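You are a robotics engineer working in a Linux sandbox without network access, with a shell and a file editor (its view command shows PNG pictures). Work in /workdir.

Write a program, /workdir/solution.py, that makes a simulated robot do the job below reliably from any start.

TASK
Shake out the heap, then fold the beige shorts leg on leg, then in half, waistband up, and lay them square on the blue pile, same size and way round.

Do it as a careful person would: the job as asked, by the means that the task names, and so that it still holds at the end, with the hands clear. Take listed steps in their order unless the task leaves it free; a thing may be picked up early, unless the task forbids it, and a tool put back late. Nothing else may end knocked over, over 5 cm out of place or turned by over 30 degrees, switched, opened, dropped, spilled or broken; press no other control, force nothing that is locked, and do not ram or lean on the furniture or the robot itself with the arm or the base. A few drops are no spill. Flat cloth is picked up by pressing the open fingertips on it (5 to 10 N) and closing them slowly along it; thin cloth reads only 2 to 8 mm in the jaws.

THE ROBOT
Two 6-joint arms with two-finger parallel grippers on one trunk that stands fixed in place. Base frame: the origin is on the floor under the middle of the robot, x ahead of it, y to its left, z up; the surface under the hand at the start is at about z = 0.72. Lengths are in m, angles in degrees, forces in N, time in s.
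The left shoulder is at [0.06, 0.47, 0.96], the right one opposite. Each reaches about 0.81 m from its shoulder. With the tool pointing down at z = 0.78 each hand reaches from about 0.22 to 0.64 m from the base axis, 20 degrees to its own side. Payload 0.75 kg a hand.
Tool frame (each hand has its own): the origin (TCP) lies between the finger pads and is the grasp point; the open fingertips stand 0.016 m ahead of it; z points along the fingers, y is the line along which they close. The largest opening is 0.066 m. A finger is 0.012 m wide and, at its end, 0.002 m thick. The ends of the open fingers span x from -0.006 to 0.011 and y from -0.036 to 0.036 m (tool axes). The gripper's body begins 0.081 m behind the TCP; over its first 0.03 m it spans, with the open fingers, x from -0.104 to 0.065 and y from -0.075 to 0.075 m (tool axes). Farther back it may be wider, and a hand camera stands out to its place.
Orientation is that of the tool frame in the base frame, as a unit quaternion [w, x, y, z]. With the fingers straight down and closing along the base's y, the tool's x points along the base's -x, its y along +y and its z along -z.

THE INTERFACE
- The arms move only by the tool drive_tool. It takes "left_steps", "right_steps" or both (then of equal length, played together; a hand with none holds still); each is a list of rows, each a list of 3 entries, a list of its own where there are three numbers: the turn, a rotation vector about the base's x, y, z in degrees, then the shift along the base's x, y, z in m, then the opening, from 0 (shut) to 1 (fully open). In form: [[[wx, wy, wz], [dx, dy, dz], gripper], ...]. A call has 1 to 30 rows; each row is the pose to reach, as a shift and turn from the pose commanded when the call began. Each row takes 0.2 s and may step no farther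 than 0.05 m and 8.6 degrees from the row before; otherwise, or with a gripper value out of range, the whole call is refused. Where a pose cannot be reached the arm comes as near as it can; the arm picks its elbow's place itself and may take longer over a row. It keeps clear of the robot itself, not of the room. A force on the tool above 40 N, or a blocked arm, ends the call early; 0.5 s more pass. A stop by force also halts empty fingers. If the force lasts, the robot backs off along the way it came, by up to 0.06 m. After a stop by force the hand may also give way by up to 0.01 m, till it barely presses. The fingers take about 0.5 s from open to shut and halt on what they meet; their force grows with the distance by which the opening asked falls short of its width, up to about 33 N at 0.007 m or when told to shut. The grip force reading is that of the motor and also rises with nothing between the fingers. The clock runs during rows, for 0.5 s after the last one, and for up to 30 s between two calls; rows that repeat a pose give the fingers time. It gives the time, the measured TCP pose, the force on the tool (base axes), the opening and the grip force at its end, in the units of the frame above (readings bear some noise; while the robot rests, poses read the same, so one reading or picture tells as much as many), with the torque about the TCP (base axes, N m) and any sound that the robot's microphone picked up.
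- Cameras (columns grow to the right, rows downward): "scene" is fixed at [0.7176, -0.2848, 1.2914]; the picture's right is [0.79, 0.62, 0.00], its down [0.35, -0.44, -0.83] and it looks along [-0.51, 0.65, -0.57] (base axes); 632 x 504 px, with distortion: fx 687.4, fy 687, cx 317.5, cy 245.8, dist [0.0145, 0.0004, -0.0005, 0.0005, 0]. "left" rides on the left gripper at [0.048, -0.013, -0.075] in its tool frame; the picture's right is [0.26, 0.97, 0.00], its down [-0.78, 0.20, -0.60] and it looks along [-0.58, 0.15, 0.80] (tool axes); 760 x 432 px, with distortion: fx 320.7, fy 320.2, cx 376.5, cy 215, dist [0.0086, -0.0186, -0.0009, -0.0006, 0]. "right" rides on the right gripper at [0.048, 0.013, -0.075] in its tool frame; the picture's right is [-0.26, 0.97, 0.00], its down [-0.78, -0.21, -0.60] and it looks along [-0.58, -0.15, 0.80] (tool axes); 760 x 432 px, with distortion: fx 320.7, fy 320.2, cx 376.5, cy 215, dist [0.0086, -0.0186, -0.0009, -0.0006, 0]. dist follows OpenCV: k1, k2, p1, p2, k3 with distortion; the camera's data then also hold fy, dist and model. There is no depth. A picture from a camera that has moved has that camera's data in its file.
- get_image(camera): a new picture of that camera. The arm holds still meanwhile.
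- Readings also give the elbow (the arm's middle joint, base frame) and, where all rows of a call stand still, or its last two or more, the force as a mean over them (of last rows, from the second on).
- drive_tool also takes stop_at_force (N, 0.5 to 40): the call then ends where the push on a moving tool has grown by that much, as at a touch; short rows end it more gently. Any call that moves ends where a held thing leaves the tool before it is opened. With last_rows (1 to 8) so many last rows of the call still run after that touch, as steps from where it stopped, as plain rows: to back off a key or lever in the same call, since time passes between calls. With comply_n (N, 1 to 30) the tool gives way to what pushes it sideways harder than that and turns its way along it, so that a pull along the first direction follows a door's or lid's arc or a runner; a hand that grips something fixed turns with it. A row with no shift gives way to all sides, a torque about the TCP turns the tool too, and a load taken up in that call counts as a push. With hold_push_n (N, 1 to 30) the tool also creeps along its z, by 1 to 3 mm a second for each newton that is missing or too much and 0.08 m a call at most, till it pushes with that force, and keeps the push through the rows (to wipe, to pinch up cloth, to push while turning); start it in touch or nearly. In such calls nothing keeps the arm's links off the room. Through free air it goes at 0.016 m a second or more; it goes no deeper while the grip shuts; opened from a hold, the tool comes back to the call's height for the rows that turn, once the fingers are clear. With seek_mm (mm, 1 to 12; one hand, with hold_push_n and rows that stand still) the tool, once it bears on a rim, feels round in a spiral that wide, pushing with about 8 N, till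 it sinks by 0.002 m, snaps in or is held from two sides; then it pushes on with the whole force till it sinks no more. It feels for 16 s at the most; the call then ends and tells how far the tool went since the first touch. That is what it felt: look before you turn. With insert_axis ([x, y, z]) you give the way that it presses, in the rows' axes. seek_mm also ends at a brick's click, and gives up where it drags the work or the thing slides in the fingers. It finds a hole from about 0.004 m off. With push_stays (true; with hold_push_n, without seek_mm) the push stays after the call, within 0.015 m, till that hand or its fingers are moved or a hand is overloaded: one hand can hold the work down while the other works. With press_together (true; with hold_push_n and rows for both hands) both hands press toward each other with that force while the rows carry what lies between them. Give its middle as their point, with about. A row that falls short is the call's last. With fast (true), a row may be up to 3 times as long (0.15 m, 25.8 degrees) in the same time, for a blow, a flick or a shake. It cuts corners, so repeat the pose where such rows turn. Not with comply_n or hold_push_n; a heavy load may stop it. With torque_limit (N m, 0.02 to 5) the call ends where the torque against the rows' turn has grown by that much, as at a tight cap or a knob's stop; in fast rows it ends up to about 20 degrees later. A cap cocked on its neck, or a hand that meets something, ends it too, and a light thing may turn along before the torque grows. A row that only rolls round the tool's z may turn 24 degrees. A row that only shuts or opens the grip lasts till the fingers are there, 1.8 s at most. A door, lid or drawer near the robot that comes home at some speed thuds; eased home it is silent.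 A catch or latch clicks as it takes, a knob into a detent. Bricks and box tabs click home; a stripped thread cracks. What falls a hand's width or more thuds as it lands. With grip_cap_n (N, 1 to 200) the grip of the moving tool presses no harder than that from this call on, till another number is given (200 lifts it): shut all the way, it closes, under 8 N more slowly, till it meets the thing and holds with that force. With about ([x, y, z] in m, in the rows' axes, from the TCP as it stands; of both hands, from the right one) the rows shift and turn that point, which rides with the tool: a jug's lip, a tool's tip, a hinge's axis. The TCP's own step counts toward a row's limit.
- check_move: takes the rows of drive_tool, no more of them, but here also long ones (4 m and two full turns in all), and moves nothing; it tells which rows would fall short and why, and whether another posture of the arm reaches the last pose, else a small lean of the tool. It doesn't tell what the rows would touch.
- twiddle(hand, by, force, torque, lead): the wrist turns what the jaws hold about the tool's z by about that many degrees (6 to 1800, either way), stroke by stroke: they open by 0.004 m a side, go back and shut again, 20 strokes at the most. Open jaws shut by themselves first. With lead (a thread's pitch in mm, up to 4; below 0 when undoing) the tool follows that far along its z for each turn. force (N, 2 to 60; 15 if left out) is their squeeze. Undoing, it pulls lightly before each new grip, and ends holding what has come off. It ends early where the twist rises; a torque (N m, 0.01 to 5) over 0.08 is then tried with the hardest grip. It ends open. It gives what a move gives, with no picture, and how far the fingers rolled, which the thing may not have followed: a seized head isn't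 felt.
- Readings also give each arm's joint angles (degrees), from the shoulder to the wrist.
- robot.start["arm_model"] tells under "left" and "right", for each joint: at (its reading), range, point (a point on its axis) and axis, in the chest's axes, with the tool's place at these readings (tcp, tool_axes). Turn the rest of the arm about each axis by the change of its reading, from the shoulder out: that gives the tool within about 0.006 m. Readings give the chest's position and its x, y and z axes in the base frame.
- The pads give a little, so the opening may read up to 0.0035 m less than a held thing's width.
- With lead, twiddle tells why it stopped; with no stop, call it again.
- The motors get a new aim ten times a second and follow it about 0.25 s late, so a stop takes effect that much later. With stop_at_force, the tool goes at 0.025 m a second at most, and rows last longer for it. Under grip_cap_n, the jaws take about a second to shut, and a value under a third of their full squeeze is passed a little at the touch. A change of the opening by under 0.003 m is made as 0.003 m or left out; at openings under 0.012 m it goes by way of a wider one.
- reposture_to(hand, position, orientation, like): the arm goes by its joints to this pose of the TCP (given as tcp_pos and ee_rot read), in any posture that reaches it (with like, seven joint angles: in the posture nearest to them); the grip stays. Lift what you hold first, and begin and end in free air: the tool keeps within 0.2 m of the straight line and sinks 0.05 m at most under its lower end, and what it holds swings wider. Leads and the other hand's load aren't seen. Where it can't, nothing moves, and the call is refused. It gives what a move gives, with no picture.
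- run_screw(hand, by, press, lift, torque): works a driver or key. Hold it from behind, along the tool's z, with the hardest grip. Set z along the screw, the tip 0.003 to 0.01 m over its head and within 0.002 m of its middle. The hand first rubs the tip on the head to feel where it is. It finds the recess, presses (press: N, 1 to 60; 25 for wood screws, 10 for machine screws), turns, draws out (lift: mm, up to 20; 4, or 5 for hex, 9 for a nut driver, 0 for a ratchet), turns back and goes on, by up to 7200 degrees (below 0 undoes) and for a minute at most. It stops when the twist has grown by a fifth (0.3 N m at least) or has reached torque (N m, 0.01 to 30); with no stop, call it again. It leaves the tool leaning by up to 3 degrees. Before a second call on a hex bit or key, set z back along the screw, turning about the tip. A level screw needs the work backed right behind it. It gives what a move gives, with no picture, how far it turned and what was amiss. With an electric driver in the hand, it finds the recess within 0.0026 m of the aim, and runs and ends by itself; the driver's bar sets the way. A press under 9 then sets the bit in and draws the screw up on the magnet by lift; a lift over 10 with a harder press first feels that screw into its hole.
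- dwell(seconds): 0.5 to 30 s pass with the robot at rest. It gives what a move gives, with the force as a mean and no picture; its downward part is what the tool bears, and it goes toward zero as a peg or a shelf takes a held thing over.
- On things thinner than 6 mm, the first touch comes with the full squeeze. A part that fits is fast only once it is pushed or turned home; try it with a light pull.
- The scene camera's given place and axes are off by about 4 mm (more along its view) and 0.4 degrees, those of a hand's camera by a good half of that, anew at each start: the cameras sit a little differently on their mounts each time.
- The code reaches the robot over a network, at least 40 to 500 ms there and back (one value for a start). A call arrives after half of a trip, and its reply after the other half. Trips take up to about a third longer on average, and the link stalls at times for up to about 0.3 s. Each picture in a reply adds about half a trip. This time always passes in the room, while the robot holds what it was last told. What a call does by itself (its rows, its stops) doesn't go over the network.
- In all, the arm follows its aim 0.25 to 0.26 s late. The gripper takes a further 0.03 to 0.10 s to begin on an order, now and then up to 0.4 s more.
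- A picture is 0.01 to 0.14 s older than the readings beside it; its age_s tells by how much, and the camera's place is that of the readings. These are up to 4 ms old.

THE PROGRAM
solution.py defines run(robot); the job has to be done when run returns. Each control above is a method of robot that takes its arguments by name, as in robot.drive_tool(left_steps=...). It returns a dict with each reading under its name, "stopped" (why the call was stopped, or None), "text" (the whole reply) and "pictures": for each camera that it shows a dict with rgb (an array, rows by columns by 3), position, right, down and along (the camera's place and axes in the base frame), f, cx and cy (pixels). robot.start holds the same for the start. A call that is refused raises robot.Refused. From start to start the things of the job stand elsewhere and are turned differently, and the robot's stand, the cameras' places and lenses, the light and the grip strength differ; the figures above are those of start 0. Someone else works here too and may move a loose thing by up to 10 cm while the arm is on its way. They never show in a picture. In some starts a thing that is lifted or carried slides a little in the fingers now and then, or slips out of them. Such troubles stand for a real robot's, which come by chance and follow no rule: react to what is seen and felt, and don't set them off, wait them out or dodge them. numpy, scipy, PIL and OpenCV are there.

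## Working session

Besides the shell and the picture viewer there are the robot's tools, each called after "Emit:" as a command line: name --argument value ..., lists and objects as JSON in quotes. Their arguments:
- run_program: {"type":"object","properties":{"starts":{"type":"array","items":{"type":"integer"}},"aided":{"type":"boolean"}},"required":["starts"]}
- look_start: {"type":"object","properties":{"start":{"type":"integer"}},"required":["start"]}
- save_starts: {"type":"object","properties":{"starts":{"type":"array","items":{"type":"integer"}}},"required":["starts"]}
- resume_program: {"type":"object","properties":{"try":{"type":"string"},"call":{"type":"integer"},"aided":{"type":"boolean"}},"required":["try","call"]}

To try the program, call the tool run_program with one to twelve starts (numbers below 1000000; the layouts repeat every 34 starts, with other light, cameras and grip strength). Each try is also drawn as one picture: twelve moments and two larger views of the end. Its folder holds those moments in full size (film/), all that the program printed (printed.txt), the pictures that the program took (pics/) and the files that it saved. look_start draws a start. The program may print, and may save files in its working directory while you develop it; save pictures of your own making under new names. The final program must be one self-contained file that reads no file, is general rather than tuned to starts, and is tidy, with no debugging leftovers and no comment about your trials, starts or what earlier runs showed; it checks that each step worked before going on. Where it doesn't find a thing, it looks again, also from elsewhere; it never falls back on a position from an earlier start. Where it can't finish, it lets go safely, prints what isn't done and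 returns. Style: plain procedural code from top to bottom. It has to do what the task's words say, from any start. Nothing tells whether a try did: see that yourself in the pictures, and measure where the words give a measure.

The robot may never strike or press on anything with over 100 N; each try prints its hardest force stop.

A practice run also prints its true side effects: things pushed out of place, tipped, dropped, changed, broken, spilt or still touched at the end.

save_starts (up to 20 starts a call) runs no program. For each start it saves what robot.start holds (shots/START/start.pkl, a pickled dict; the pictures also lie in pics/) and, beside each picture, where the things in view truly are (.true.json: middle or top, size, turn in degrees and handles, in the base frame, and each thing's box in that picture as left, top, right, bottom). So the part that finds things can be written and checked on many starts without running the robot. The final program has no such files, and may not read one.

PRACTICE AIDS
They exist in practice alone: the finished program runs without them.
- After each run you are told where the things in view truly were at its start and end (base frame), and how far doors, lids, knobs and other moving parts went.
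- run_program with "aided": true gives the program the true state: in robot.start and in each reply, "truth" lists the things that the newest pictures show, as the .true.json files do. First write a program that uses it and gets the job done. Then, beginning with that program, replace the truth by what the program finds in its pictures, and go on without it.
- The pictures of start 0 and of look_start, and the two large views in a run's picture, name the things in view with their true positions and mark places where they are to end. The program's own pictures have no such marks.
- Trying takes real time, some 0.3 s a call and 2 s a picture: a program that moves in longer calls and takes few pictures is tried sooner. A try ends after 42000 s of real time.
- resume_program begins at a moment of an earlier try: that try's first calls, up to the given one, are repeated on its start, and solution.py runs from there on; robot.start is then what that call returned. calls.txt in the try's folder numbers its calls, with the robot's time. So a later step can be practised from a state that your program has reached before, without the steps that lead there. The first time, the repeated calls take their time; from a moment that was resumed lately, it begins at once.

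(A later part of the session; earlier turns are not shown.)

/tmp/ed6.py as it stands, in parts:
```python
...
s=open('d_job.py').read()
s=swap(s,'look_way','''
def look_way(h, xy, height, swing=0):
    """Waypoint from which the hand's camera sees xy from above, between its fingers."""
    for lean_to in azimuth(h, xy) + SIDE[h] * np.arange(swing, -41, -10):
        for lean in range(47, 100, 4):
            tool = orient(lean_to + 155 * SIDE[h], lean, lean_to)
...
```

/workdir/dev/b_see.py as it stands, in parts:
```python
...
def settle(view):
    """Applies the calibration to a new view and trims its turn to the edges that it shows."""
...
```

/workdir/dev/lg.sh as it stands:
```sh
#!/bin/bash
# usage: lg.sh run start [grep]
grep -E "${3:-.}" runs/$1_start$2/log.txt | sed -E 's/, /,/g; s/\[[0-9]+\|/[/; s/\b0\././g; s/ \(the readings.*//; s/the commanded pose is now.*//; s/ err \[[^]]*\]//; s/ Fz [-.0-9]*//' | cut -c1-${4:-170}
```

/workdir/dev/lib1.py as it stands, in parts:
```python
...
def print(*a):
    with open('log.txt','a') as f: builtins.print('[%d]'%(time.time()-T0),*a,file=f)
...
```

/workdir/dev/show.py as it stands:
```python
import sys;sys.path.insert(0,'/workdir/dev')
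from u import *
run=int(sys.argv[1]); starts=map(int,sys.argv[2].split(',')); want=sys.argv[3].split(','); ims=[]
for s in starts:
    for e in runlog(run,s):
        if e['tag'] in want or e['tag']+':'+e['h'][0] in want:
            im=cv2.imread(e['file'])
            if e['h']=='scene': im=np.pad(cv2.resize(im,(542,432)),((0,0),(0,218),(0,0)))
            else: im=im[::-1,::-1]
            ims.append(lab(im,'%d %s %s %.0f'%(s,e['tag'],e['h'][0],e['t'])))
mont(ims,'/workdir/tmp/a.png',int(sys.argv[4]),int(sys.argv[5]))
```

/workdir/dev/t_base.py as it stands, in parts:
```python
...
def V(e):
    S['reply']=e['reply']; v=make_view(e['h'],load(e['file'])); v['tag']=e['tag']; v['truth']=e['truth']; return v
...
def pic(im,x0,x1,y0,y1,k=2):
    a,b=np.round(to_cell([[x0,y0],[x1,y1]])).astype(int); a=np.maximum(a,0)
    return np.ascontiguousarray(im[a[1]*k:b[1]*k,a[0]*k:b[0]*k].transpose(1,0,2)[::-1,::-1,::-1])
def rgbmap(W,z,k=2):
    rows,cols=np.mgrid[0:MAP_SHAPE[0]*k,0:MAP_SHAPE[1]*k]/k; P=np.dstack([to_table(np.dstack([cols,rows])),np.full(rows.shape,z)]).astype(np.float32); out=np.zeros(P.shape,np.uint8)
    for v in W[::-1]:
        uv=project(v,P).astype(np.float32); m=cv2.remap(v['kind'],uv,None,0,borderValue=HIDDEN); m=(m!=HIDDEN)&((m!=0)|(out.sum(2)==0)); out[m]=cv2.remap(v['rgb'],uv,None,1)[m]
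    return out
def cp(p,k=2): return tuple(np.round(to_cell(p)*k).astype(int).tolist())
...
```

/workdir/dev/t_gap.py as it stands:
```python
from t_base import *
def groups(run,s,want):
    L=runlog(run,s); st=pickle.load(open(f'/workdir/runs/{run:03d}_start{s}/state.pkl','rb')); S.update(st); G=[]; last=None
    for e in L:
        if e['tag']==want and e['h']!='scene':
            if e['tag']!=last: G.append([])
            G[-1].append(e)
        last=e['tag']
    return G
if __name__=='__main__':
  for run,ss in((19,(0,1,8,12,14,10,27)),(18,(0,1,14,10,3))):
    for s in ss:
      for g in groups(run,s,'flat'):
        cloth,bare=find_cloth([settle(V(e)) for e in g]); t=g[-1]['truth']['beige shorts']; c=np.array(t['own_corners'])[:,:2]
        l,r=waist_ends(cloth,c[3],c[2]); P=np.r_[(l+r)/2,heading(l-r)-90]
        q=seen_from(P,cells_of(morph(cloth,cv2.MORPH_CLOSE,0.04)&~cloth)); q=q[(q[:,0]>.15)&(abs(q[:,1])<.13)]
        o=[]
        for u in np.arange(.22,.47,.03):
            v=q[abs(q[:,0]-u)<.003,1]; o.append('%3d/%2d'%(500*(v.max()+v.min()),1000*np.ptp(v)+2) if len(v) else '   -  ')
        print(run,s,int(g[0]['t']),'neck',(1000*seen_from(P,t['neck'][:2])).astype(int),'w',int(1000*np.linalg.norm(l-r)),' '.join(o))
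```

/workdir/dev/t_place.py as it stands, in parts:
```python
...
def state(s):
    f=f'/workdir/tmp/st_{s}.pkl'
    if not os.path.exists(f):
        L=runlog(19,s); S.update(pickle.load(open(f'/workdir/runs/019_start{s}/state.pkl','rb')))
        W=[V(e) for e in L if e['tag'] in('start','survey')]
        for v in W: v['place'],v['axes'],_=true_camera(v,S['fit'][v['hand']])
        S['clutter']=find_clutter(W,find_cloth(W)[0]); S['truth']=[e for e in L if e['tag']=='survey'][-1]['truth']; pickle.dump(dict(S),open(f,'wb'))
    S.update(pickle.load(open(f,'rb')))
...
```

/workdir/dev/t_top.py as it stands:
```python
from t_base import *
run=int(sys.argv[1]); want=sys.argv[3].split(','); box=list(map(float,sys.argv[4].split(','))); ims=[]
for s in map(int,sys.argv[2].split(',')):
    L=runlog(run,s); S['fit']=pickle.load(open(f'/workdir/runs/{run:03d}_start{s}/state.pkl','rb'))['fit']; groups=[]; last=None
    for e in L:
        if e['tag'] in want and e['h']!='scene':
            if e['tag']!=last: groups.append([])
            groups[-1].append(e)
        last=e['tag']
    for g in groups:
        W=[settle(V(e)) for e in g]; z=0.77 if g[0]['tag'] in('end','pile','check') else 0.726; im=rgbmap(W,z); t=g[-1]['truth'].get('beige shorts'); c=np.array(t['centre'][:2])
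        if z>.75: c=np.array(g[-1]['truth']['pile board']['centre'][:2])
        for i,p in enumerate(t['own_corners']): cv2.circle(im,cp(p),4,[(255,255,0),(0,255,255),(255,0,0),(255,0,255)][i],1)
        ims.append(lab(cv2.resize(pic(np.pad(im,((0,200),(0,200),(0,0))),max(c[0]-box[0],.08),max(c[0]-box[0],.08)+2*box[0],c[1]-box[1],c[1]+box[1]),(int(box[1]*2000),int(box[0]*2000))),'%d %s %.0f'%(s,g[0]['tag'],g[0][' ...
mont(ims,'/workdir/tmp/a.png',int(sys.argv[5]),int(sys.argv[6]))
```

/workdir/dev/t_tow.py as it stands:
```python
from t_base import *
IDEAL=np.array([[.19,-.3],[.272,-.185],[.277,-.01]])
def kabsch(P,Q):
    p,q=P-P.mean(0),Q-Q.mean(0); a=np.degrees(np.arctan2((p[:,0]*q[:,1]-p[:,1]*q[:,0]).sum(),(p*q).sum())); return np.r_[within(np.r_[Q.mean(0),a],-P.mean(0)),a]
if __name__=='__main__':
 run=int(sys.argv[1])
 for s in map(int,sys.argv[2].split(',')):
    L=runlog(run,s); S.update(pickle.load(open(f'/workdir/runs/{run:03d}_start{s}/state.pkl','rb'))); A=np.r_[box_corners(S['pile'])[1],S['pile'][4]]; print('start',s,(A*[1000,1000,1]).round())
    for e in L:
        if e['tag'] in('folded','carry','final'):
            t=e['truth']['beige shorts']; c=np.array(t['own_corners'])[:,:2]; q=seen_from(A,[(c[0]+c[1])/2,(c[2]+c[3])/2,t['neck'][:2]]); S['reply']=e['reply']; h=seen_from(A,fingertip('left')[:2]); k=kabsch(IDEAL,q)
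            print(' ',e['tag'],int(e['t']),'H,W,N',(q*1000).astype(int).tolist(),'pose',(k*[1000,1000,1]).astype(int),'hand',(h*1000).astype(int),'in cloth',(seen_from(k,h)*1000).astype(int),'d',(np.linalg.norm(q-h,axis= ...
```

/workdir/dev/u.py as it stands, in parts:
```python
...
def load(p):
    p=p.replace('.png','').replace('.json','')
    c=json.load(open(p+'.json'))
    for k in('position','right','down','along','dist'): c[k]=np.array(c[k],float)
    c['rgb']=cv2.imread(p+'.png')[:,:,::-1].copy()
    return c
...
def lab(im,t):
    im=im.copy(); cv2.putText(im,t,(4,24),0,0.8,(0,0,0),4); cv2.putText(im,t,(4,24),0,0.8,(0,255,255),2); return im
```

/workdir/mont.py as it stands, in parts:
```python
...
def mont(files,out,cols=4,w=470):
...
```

View /workdir/tmp/a.png

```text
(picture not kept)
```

```bash
cd /workdir/dev; python3 t_size.py 23 43,45,47,67,51,39 5 370; cd ..; for s in 43 45 47 67 51 39; do echo == $s; dev/lg.sh 023 $s "bites|stacked|] doubled|] place|along" 170 | uniq -f1; done
```

```text
43 F [322. 310.] true [234. 304. 167. 285.] fill 0.97 0.90 | E out n,r,f,l [25,-9,-11,-15] true [19,-7,9,-21]
45 F [320. 343.] true [301. 292. 224. 268.] fill 0.96 0.83 | E out n,r,f,l [19,-10,-7,-4] true [6,9,3,-17]
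47 F [317. 338.] true [302. 283. 220. 281.] fill 0.97 0.83 | E out n,r,f,l [14,-9,-9,-14] true [9,-3,30,-14] | E out n,r,f,l [14,-9,-9,-16] true [7,-1,29,-15]
67 F [319. 327.] true [262. 283. 215. 269.] fill 0.92 0.87 | E out n,r,f,l [26,-7,-8,-6] true [20,-24,3,-10] | E out n,r,f,l [25,-8,-8,-1] true [20,-30,-5,-4]
51 F [303. 310.] true [245. 271. 188. 289.] fill 0.94 0.90 | E out n,r,f,l [26,-8,-9,-16] true [-3,-4,18,-27]
39 F [331. 377.] true [303. 341. 187. 258.] fill 0.92 0.80 | E out n,r,f,l [23,5,-9,-14] true [13,10,38,-27]
== 43
[155.0] place [.59,.06,100.0]
[166.5] along [.006,-.009,.0]
[166.5] doubled [.595,.067,99.169] [[-.008,-.0],[.016,.276]] true [[.203,.247],[.191,.27],[-.279,.176],[-.248,.179],[-.277,.022]]
[166.5] bites [([.56,.053],(-23,24)),([.354,.044],(9,28))]
[181.4] bites [([.56,.053],(-23,24)),([.367,.046],(9,36))]
[190.5] place [.43,.235,-15.0]
[221.2] stacked [-.015,-.014,-3.289] .026
== 45
[149.6] place [.59,.15,100.0]
[161.6] along [.01,-.009,.0]
[161.6] doubled [.617,.167,107.897] [[-.008,-.002],[.016,.298]] true [[.205,.286],[.166,.267],[-.269,.196],[-.263,.218],[-.279,.048]]
[161.6] bites [([.604,.154],(18,24)),([.361,.101],(18,36))]
[177.4] bites [([.597,.152],(18,20)),([.375,.106],(18,36))]
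[187.1] place [.43,.31,-25.0]
[219.9] stacked [-.014,-.005,-1.944] .019
== 47
[120.0] place [.59,.165,100.0]
[131.1] along [.028,-.005,.0]
[131.1] doubled [.604,.177,105.521] [[-.008,-.002],[.016,.292]] true [[.195,.276],[.165,.27],[-.298,.165],[-.263,.209],[-.226,.088]]
[131.1] bites [([.59,.165],(16,16)),([.351,.124],(26,32))]
[145.7] bites [([.583,.163],(16,12)),([.364,.127],(26,40))]
[155.1] place [.505,.355,-45.0]
[183.4] stacked [-.012,-.009,-2.891] .02
[199.4] stacked [-.01,-.011,-2.891] .018
== 67
[131.5] place [.58,.195,105.0]
[142.2] along [.067,-.002,.0]
[142.2] doubled [.598,.211,111.366] [[-.008,.002],[.016,.276]] true [[.201,.247],[.174,.28],[-.299,.181],[-.264,.21],[-.237,.087]]
[142.2] bites [([.581,.196],(21,8)),([.367,.137],(31,40))]
[155.9] bites [([.575,.193],(21,4)),([.38,.142],(41,40))]
[164.6] place [.505,.385,-45.0]
[192.7] stacked [-.009,-.008,-1.284] .014
[212.3] stacked [-.013,-.008,-1.284] .018
== 51
[185.3] place [.57,.015,95.0]
[199.8] along [-.013,-.017,.0]
[199.8] doubled [.581,.003,94.104] [[-.008,-.002],[.016,.284]] true [[.195,.264],[.201,.256],[-.26,.16],[-.264,.208],[-.28,.025]]
[199.8] bites [([.547,-.007],(-28,32)),([.331,.001],(24,32))]
[218.4] bites [([.547,-.007],(-28,32)),([.345,.002],(24,36))]
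[233.6] bites [([.547,-.007],(-28,32)),([.359,.003],(24,40))]
[245.0] place [.385,.19,-10.0]
[283.3] stacked [-.015,-.009,-1.572] .017
== 39
[197.2] place [.57,.0,90.0]
[211.7] along [-.002,-.003,.0]
[211.7] doubled [.555,-.003,94.972] [[-.008,-.0],[.016,.31]] true [[.211,.192],[.092,.247],[-.269,.173],[-.254,.155],[-.281,.013]]
[211.7] bites [([.519,-.014],(-27,28)),([.285,-.01],(45,24))]
[231.9] bites [([.519,-.014],(-27,28)),([.292,-.01],(45,28))]
[243.1] place [.385,.19,-15.0]
[279.7] stacked [-.01,-.008,-1.236] .015
```

View /workdir/tmp/a.png

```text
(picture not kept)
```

```bash
cd /workdir; python3 - <<'E'
import json,glob,numpy as np,pickle
for n in range(34):
    T={}
    for f in glob.glob(f'shots/{n}/pics/*.true.json')+glob.glob(f'shots/{n}/*.true.json'):
        d=json.load(open(f)); d=d if isinstance(d,list) else d.get('things',d)
        for t in d:
            if t['name'].startswith('folded') and t['centre'][2]<.745: continue
            T[t['name']]=t
    for f in glob.glob('runs/0*_start*/log.pkl'):
        if int(f.split('start')[1].split('/')[0])%34==n and int(f[5:8])>=9:
            try:
                for k,v in pickle.load(open(f,'rb'))[12]['truth'].items(): T.setdefault(k,v)
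            except Exception: pass
    b=T.get('work basket'); p=T.get('pile board'); s=T['beige shorts']
    print(n,'heap',np.round(s['centre'][:2],2),'board',p and (np.round(p['centre'][:2],2).tolist(),p['yaw']+90),'basket',b and (np.round(b['centre'][:2],2).tolist(),b['yaw']),(b and b['size'],p and p['size']) if n==6 else '')
E
grep -h "] survey" runs/023_*/log.txt | cut -c1-70
```

```text
0 heap [0.45 0.13] board ([0.42, 0.55], 14.0) basket ([0.55, -0.25], -9.0) 
1 heap [0.41 0.09] board ([0.4, 0.54], -2.0) basket ([0.6, -0.24], -16.0) 
2 heap [ 0.46 -0.06] board ([0.45, 0.39], -19.0) basket ([0.63, -0.38], -24.0) 
3 heap [ 0.45 -0.02] board ([0.46, 0.43], 14.0) basket ([0.64, -0.42], -3.0) 
4 heap [0.45 0.03] board None basket None 
5 heap [ 0.45 -0.02] board ([0.45, 0.38], -21.0) basket ([0.62, -0.4], -3.0) 
6 heap [0.41 0.19] board ([0.4, 0.64], 15.0) basket ([0.57, -0.13], -9.0) ([0.29, 0.22, 0.09], [0.34, 0.31, 0.008])
7 heap [0.45 0.18] board ([0.39, 0.61], 11.0) basket ([0.63, -0.23], -3.0) 
8 heap [0.45 0.08] board ([0.39, 0.54], 3.0) basket ([0.58, -0.29], 5.0) 
9 heap [ 0.45 -0.02] board ([0.46, 0.42], 10.0) basket ([0.59, -0.38], 15.0) 
10 heap [0.46 0.04] board ([0.42, 0.46], 0.0) basket ([0.59, -0.28], -9.0) 
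11 heap [0.45 0.13] board ([0.39, 0.52], -1.0) basket ([0.66, -0.24], 7.0) 
12 heap [0.45 0.03] board ([0.41, 0.42], -11.0) basket ([0.65, -0.32], -17.0) 
13 heap [0.51 0.09] board ([0.5, 0.54], -1.0) basket ([0.63, -0.22], -4.0) 
14 heap [0.46 0.09] board ([0.42, 0.52], 6.0) basket None 
15 heap [0.46 0.09] board None basket ([0.56, -0.24], 9.0) 
16 heap [0.51 0.09] board None basket None 
17 heap [ 0.46 -0.06] board ([0.39, 0.39], -12.0) basket None 
18 heap [0.46 0.04] board None basket None 
19 heap [0.45 0.13] board ([0.45, 0.59], -14.0) basket ([0.64, -0.25], 10.0) 
20 heap [0.45 0.18] board ([0.44, 0.58], 3.0) basket ([0.65, -0.19], 12.0) 
21 heap [0.4  0.18] board ([0.41, 0.65], -4.0) basket ([0.53, -0.19], 8.0) 
22 heap [ 0.46 -0.06] board ([0.44, 0.41], 13.0) basket ([0.6, -0.4], -7.0) 
23 heap [0.46 0.09] board ([0.46, 0.53], 12.0) basket ([0.64, -0.28], 4.0) 
24 heap [0.5  0.08] board None basket None 
25 heap [0.46 0.09] board None basket ([0.66, -0.23], 23.0) 
26 heap [0.45 0.03] board None basket None 
27 heap [0.41 0.04] board ([0.39, 0.54], -2.0) basket ([0.56, -0.32], 7.0) 
28 heap [0.45 0.08] board None basket ([0.61, -0.26], 26.0) 
29 heap [0.45 0.18] board ([0.46, 0.62], 19.0) basket ([0.56, -0.2], 5.0) 
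30 heap [0.45 0.08] board ([0.39, 0.47], -11.0) basket None 
31 heap [0.46 0.04] board ([0.43, 0.54], -17.0) basket ([0.6, -0.26], -21.0) 
32 heap [0.46 0.04] board None basket None 
33 heap [0.45 0.18] board ([0.43, 0.58], 7.0) basket ([0.64, -0.19], -13.0) 
[30|9.3] survey 0.179 [-0.21, 0.18] [0.44, 0.392, 0.275, 0.312, -18.76
[43|15.6] survey 0.186 [-0.272, 0.16] [0.441, 0.373, 0.272, 0.309, -21
[30|10.5] survey 0.135 [0.014, 0.43] [0.402, 0.633, 0.276, 0.315, 13.3
[35|12.3] survey 0.189 [-0.112, 0.412] [0.386, 0.603, 0.273, 0.31, 10.
[35|11.1] survey 0.183 [-0.226, 0.228] [0.456, 0.417, 0.271, 0.306, 9.
[38|12.5] survey 0.192 [-0.104, 0.346] [0.392, 0.521, 0.273, 0.313, -2
[30|9.5] survey 0.235 [-0.092, 0.364] [0.492, 0.536, 0.271, 0.31, -1.0
[47|16.8] survey 0.182 [-0.218, 0.196] [0.382, 0.393, 0.275, 0.31, -11
[39|12.9] survey 0.189 [-0.038, 0.405] [0.433, 0.582, 0.273, 0.312, 3.
[32|10.4] survey 0.191 [-0.258, 0.211] [0.439, 0.409, 0.273, 0.308, 11
[36|11.9] survey 0.179 [-0.064, 0.418] [0.449, 0.624, 0.272, 0.309, 18
[31|9.4] survey 0.187 [-0.034, 0.392] [0.428, 0.58, 0.276, 0.318, 4.76
```

```bash
cd /workdir; python3 dev/show.py 023 36,43,45,47,63,67,40,51,39 line 5 370 2>&1 | tail -2
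```

```text
(no output)
```

View /workdir/tmp/a.png

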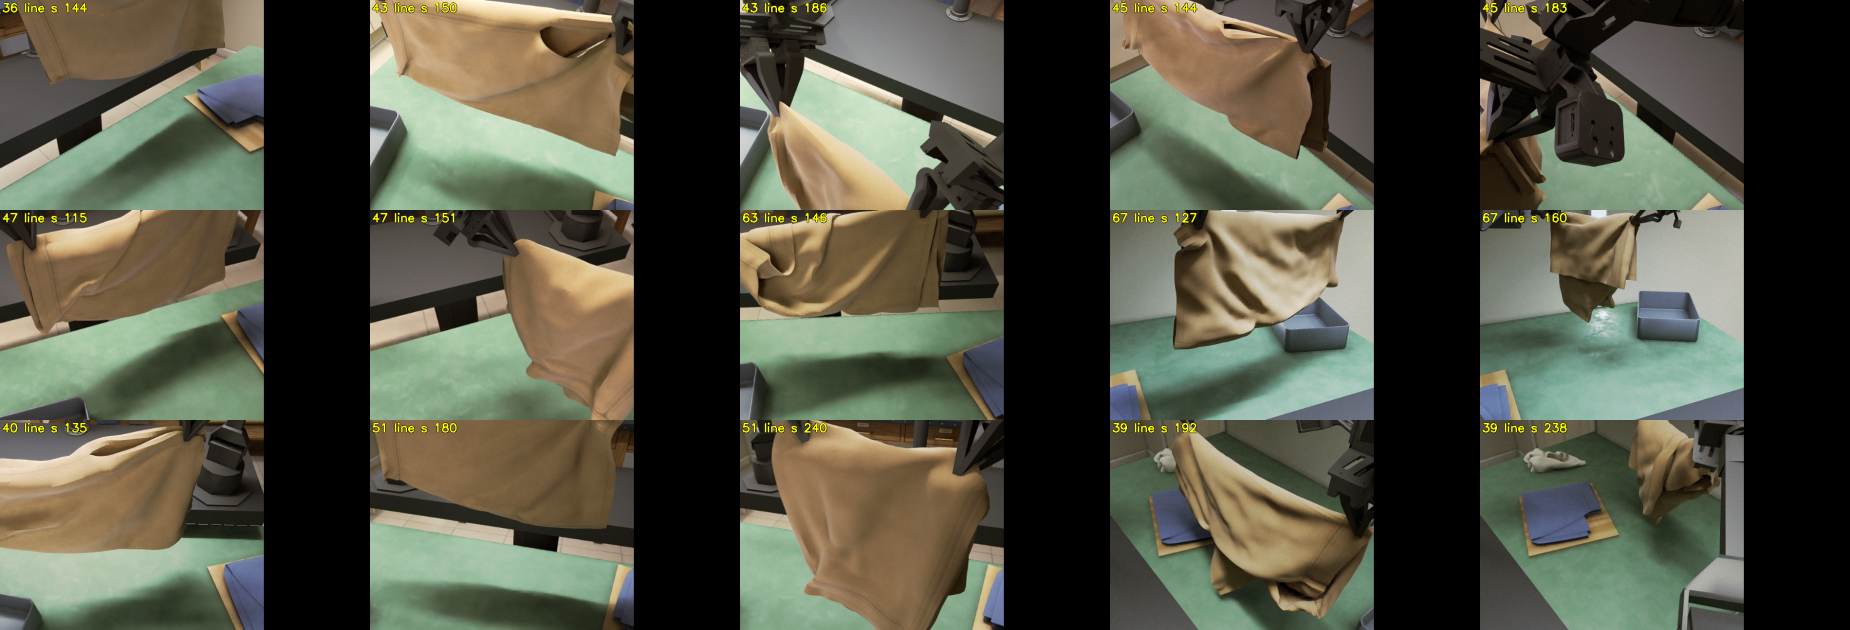

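```bash
cd /workdir/dev; python3 t_top.py 23 41,54,56,63,47,45 flat 0.33,0.38 5 380 2>&1 | tail -3; cp ../tmp/a.png ../tmp/b.png; python3 t_top.py 23 36,43,51,39 gap0,gap1,gap2,gap3 0.16,0.3 4 400 2>&1 | tail -3; python3 - <<'E'
import pickle,glob,numpy as np
for f in sorted(glob.glob('/workdir/runs/023_*/state.pkl')):
    t=pickle.load(open(f,'rb'))['fit']['table']; print(f.split('start')[1][:2],np.round([t[0]-t[2]/2,t[0]+t[2]/2,t[1]-t[3]/2,t[1]+t[3]/2,t[4]],2),end='; ')
E
```

```text
36 [ 0.18  0.98 -0.57  0.91  0.35]; 39 [ 0.19  0.98 -0.57  0.91 -0.11]; 40 [ 0.13  0.94 -0.32  1.16 -0.69]; 41 [ 0.19  0.99 -0.37  1.11 -0.05]; 43 [ 0.18  0.98 -0.57  0.9  -0.27]; 45 [ 0.19  0.99 -0.42  1.06 -0.11]; 47 [ 0.23  1.03 -0.43  1.06 -0.29]; 51 [ 0.18  0.98 -0.57  0.91  0.12]; 54 [ 0.19  0.99 -0.37  1.11  0.2 ]; 56 [ 0.19  0.99 -0.57  0.91 -0.1 ]; 63 [ 0.18  0.98 -0.37  1.11  0.32]; 67 [ 0.19  0.99 -0.37  1.11 -0.2 ]; 
```

View /workdir/tmp/b.png

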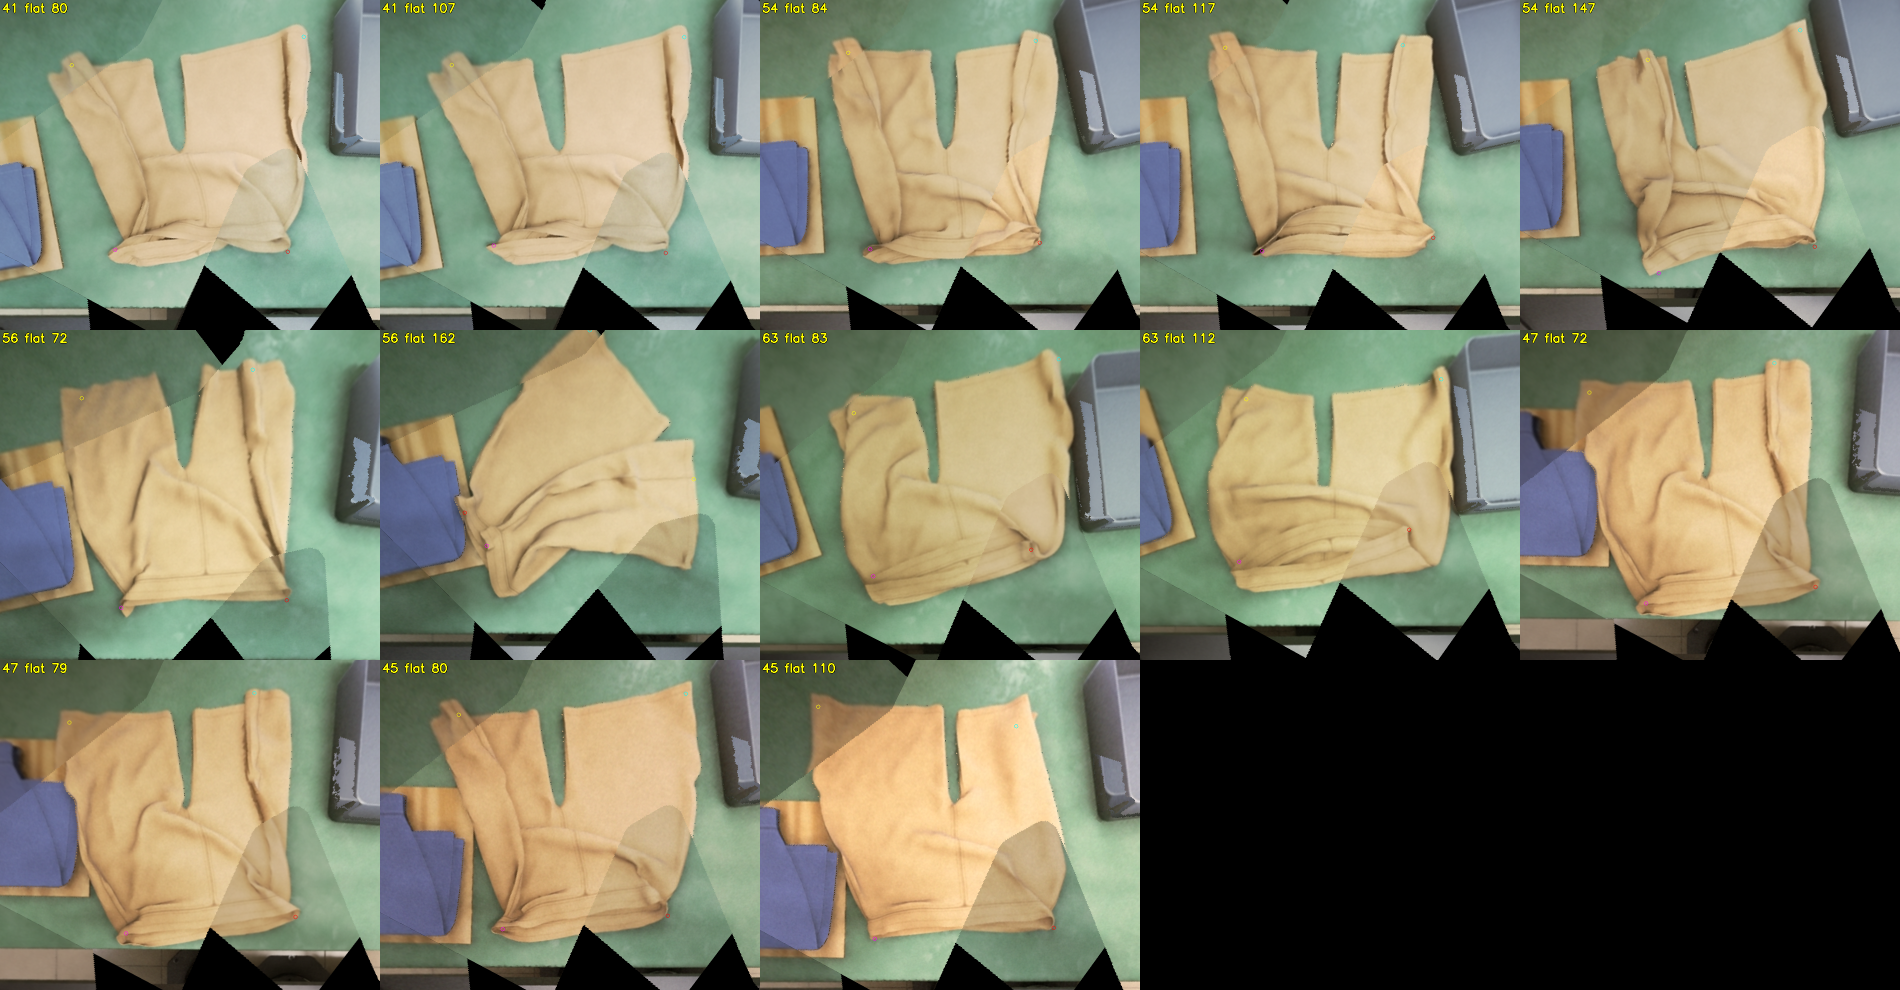

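View /workdir/tmp/a.png

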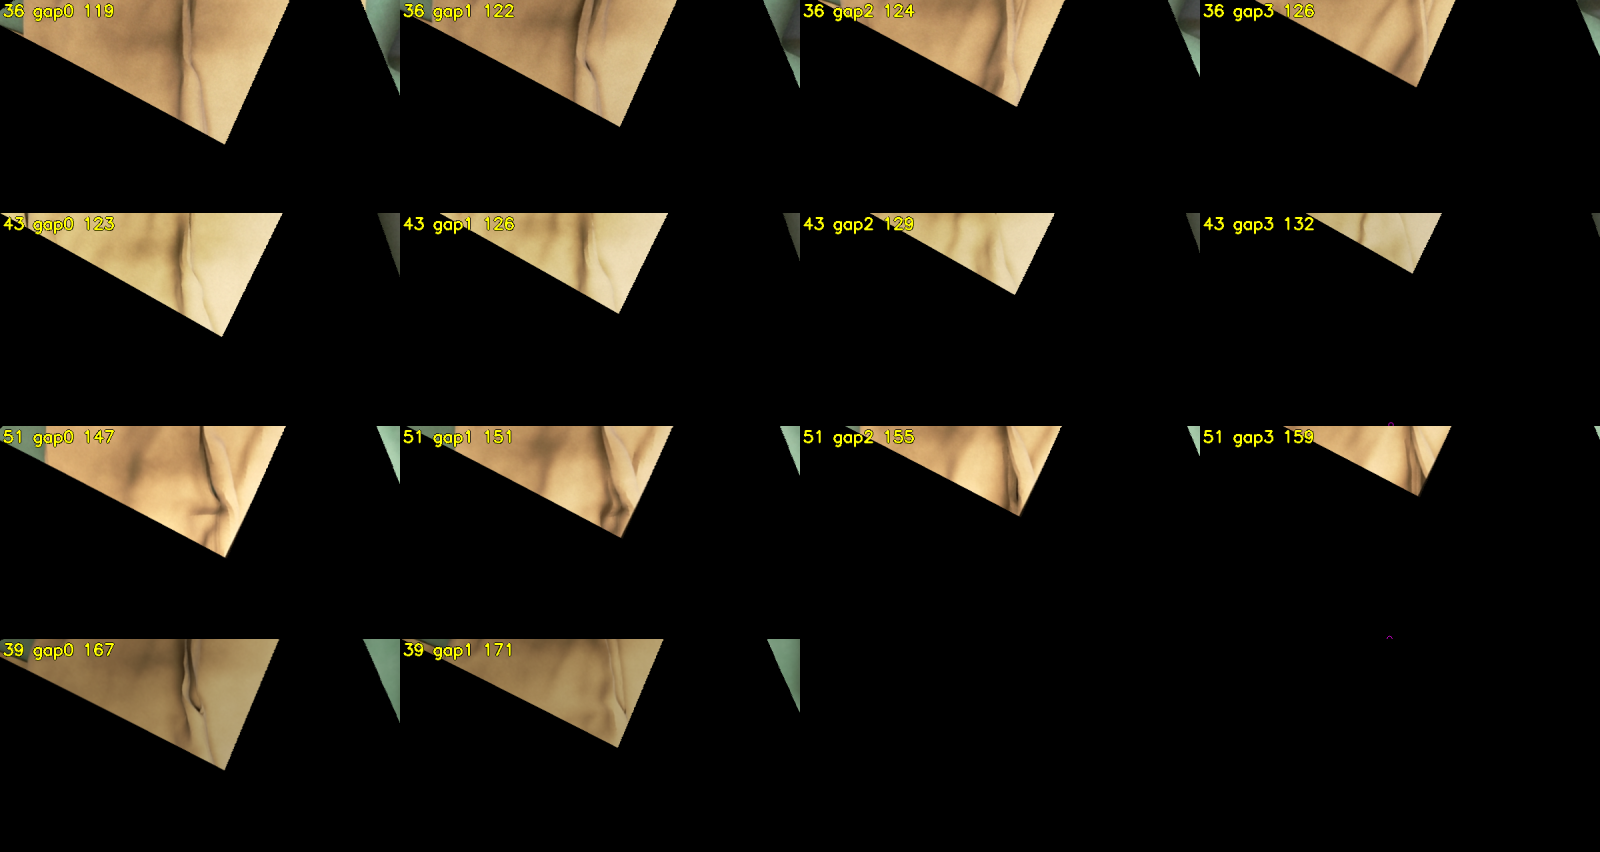

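```bash
cd /workdir/dev; cat t_top.py; cat > t_hem.py <<'E'
from t_base import *
from t_gap import groups
import re
ims=[]
for rs in sys.argv[1].split(','):
    run,s=map(int,rs.split(':')); txt=re.findall(r'\] inseams (.*)',open(f'/workdir/runs/{run:03d}_start{s}/log.txt').read()); G=[g for k in range(4) for g in groups(run,s,'gap%d'%k)]
    for g,l in list(zip(G,txt))[::max(1,len(G)-1)]:
        n=np.array(list(map(float,re.findall(r'-?\d+\.?\d*',l)))); im=rgbmap([settle(V(e)) for e in g],.726)
        for p in n[3:7].reshape(2,2): cv2.circle(im,cp(p),2,(255,0,0),-1)
        cv2.circle(im,cp(n[:2]),2,(0,0,255),-1); im=np.pad(im,((0,200),(0,200),(0,0))); ims.append(lab(cv2.resize(pic(im,n[0]-.25,n[0]+.05,n[1]-.15,n[1]+.15),(300,300)),rs+g[0]['tag']))
mont(ims,'/workdir/tmp/a.png',int(sys.argv[2]),300)
E
python3 t_hem.py 23:36,23:43,23:51,23:39,23:45,23:47,23:67,23:40,22:8,22:10,22:27,22:12,22:3 6; cp ../tmp/a.png ../tmp/b.png; cd ..; dev/lg.sh 023 56 "." 150 | sed -n '/^\[8[5-9]/,/^\[11[0-9]/p' | head -30;  dev/lg.sh 023 36 "place|doubled|along" 200; python3 dev/show.py 023 56 heap 2 600
```

```text
from t_base import *
run=int(sys.argv[1]); want=sys.argv[3].split(','); box=list(map(float,sys.argv[4].split(','))); ims=[]
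for s in map(int,sys.argv[2].split(',')):
    L=runlog(run,s); S['fit']=pickle.load(open(f'/workdir/runs/{run:03d}_start{s}/state.pkl','rb'))['fit']; groups=[]; last=None
    for e in L:
        if e['tag'] in want and e['h']!='scene':
            if e['tag']!=last: groups.append([])
            groups[-1].append(e)
        last=e['tag']
    for g in groups:
        W=[settle(V(e)) for e in g]; z=0.77 if g[0]['tag'] in('end','pile','check') else 0.726; im=rgbmap(W,z); t=g[-1]['truth'].get('beige shorts'); c=np.array(t['centre'][:2])
        if z>.75: c=np.array(g[-1]['truth']['pile board']['centre'][:2])
        for i,p in enumerate(t['own_corners']): cv2.circle(im,cp(p),4,[(255,255,0),(0,255,255),(255,0,0),(255,0,255)][i],1)
        ims.append(lab(cv2.resize(pic(np.pad(im,((0,200),(0,200),(0,0))),max(c[0]-box[0],.08),max(c[0]-box[0],.08)+2*box[0],c[1]-box[1],c[1]+box[1]),(int(box[1]*2000),int(box[0]*2000))),'%d %s %.0f'%(s,g[0]['tag'],g[0]['t'])))
mont(ims,'/workdir/tmp/a.png',int(sys.argv[5]),int(sys.argv[6]))
[89.3] STOPPED stopped in row 7 (left hand): the held thing left the tool; 
[90.3] shake left [.338,.179,1.313] r [.5,.4,.0] w .0 g 25.0
[90.3] shake right [.368,-.196,1.309] r [-1.0,.4,-.2] w 3.1 g 12.4
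[104.7]   TRUTH heap [[.463,.159,.721],[.501,.126,.724],[.477,-.113,.748],[.41,.039,.721]] neck [.364,-.023,.741] top .806 open .27  
[104.7]    corner   [.314,.022] 110 round 3.9 runs [.108,.118] span .0
[104.7]    corner * [.491,-.124] 47 round 9.6 runs [.166,.058] span .0
[104.7] VISION WRONG [.314,.022]
[106.8] track [-2.0,-4.0] .973
[108.0] low left [.326,.031,.768] r [-.1,-1.0,-.2] w 49.9 g .1
[110.2] press left [.33,.027,.737] r [-.5,-.0,-.0] w 47.1 g .4
[148.6] place [.54,.0,80.0]
[159.5] along [-.005,-.02,.0]
[159.5] doubled [.544,-.006,78.486] [[-.008,.0],[.016,.248]] true [[.209,.222],[.181,.172],[-.254,.178],[-.248,.177],[-.288,.011]]
```

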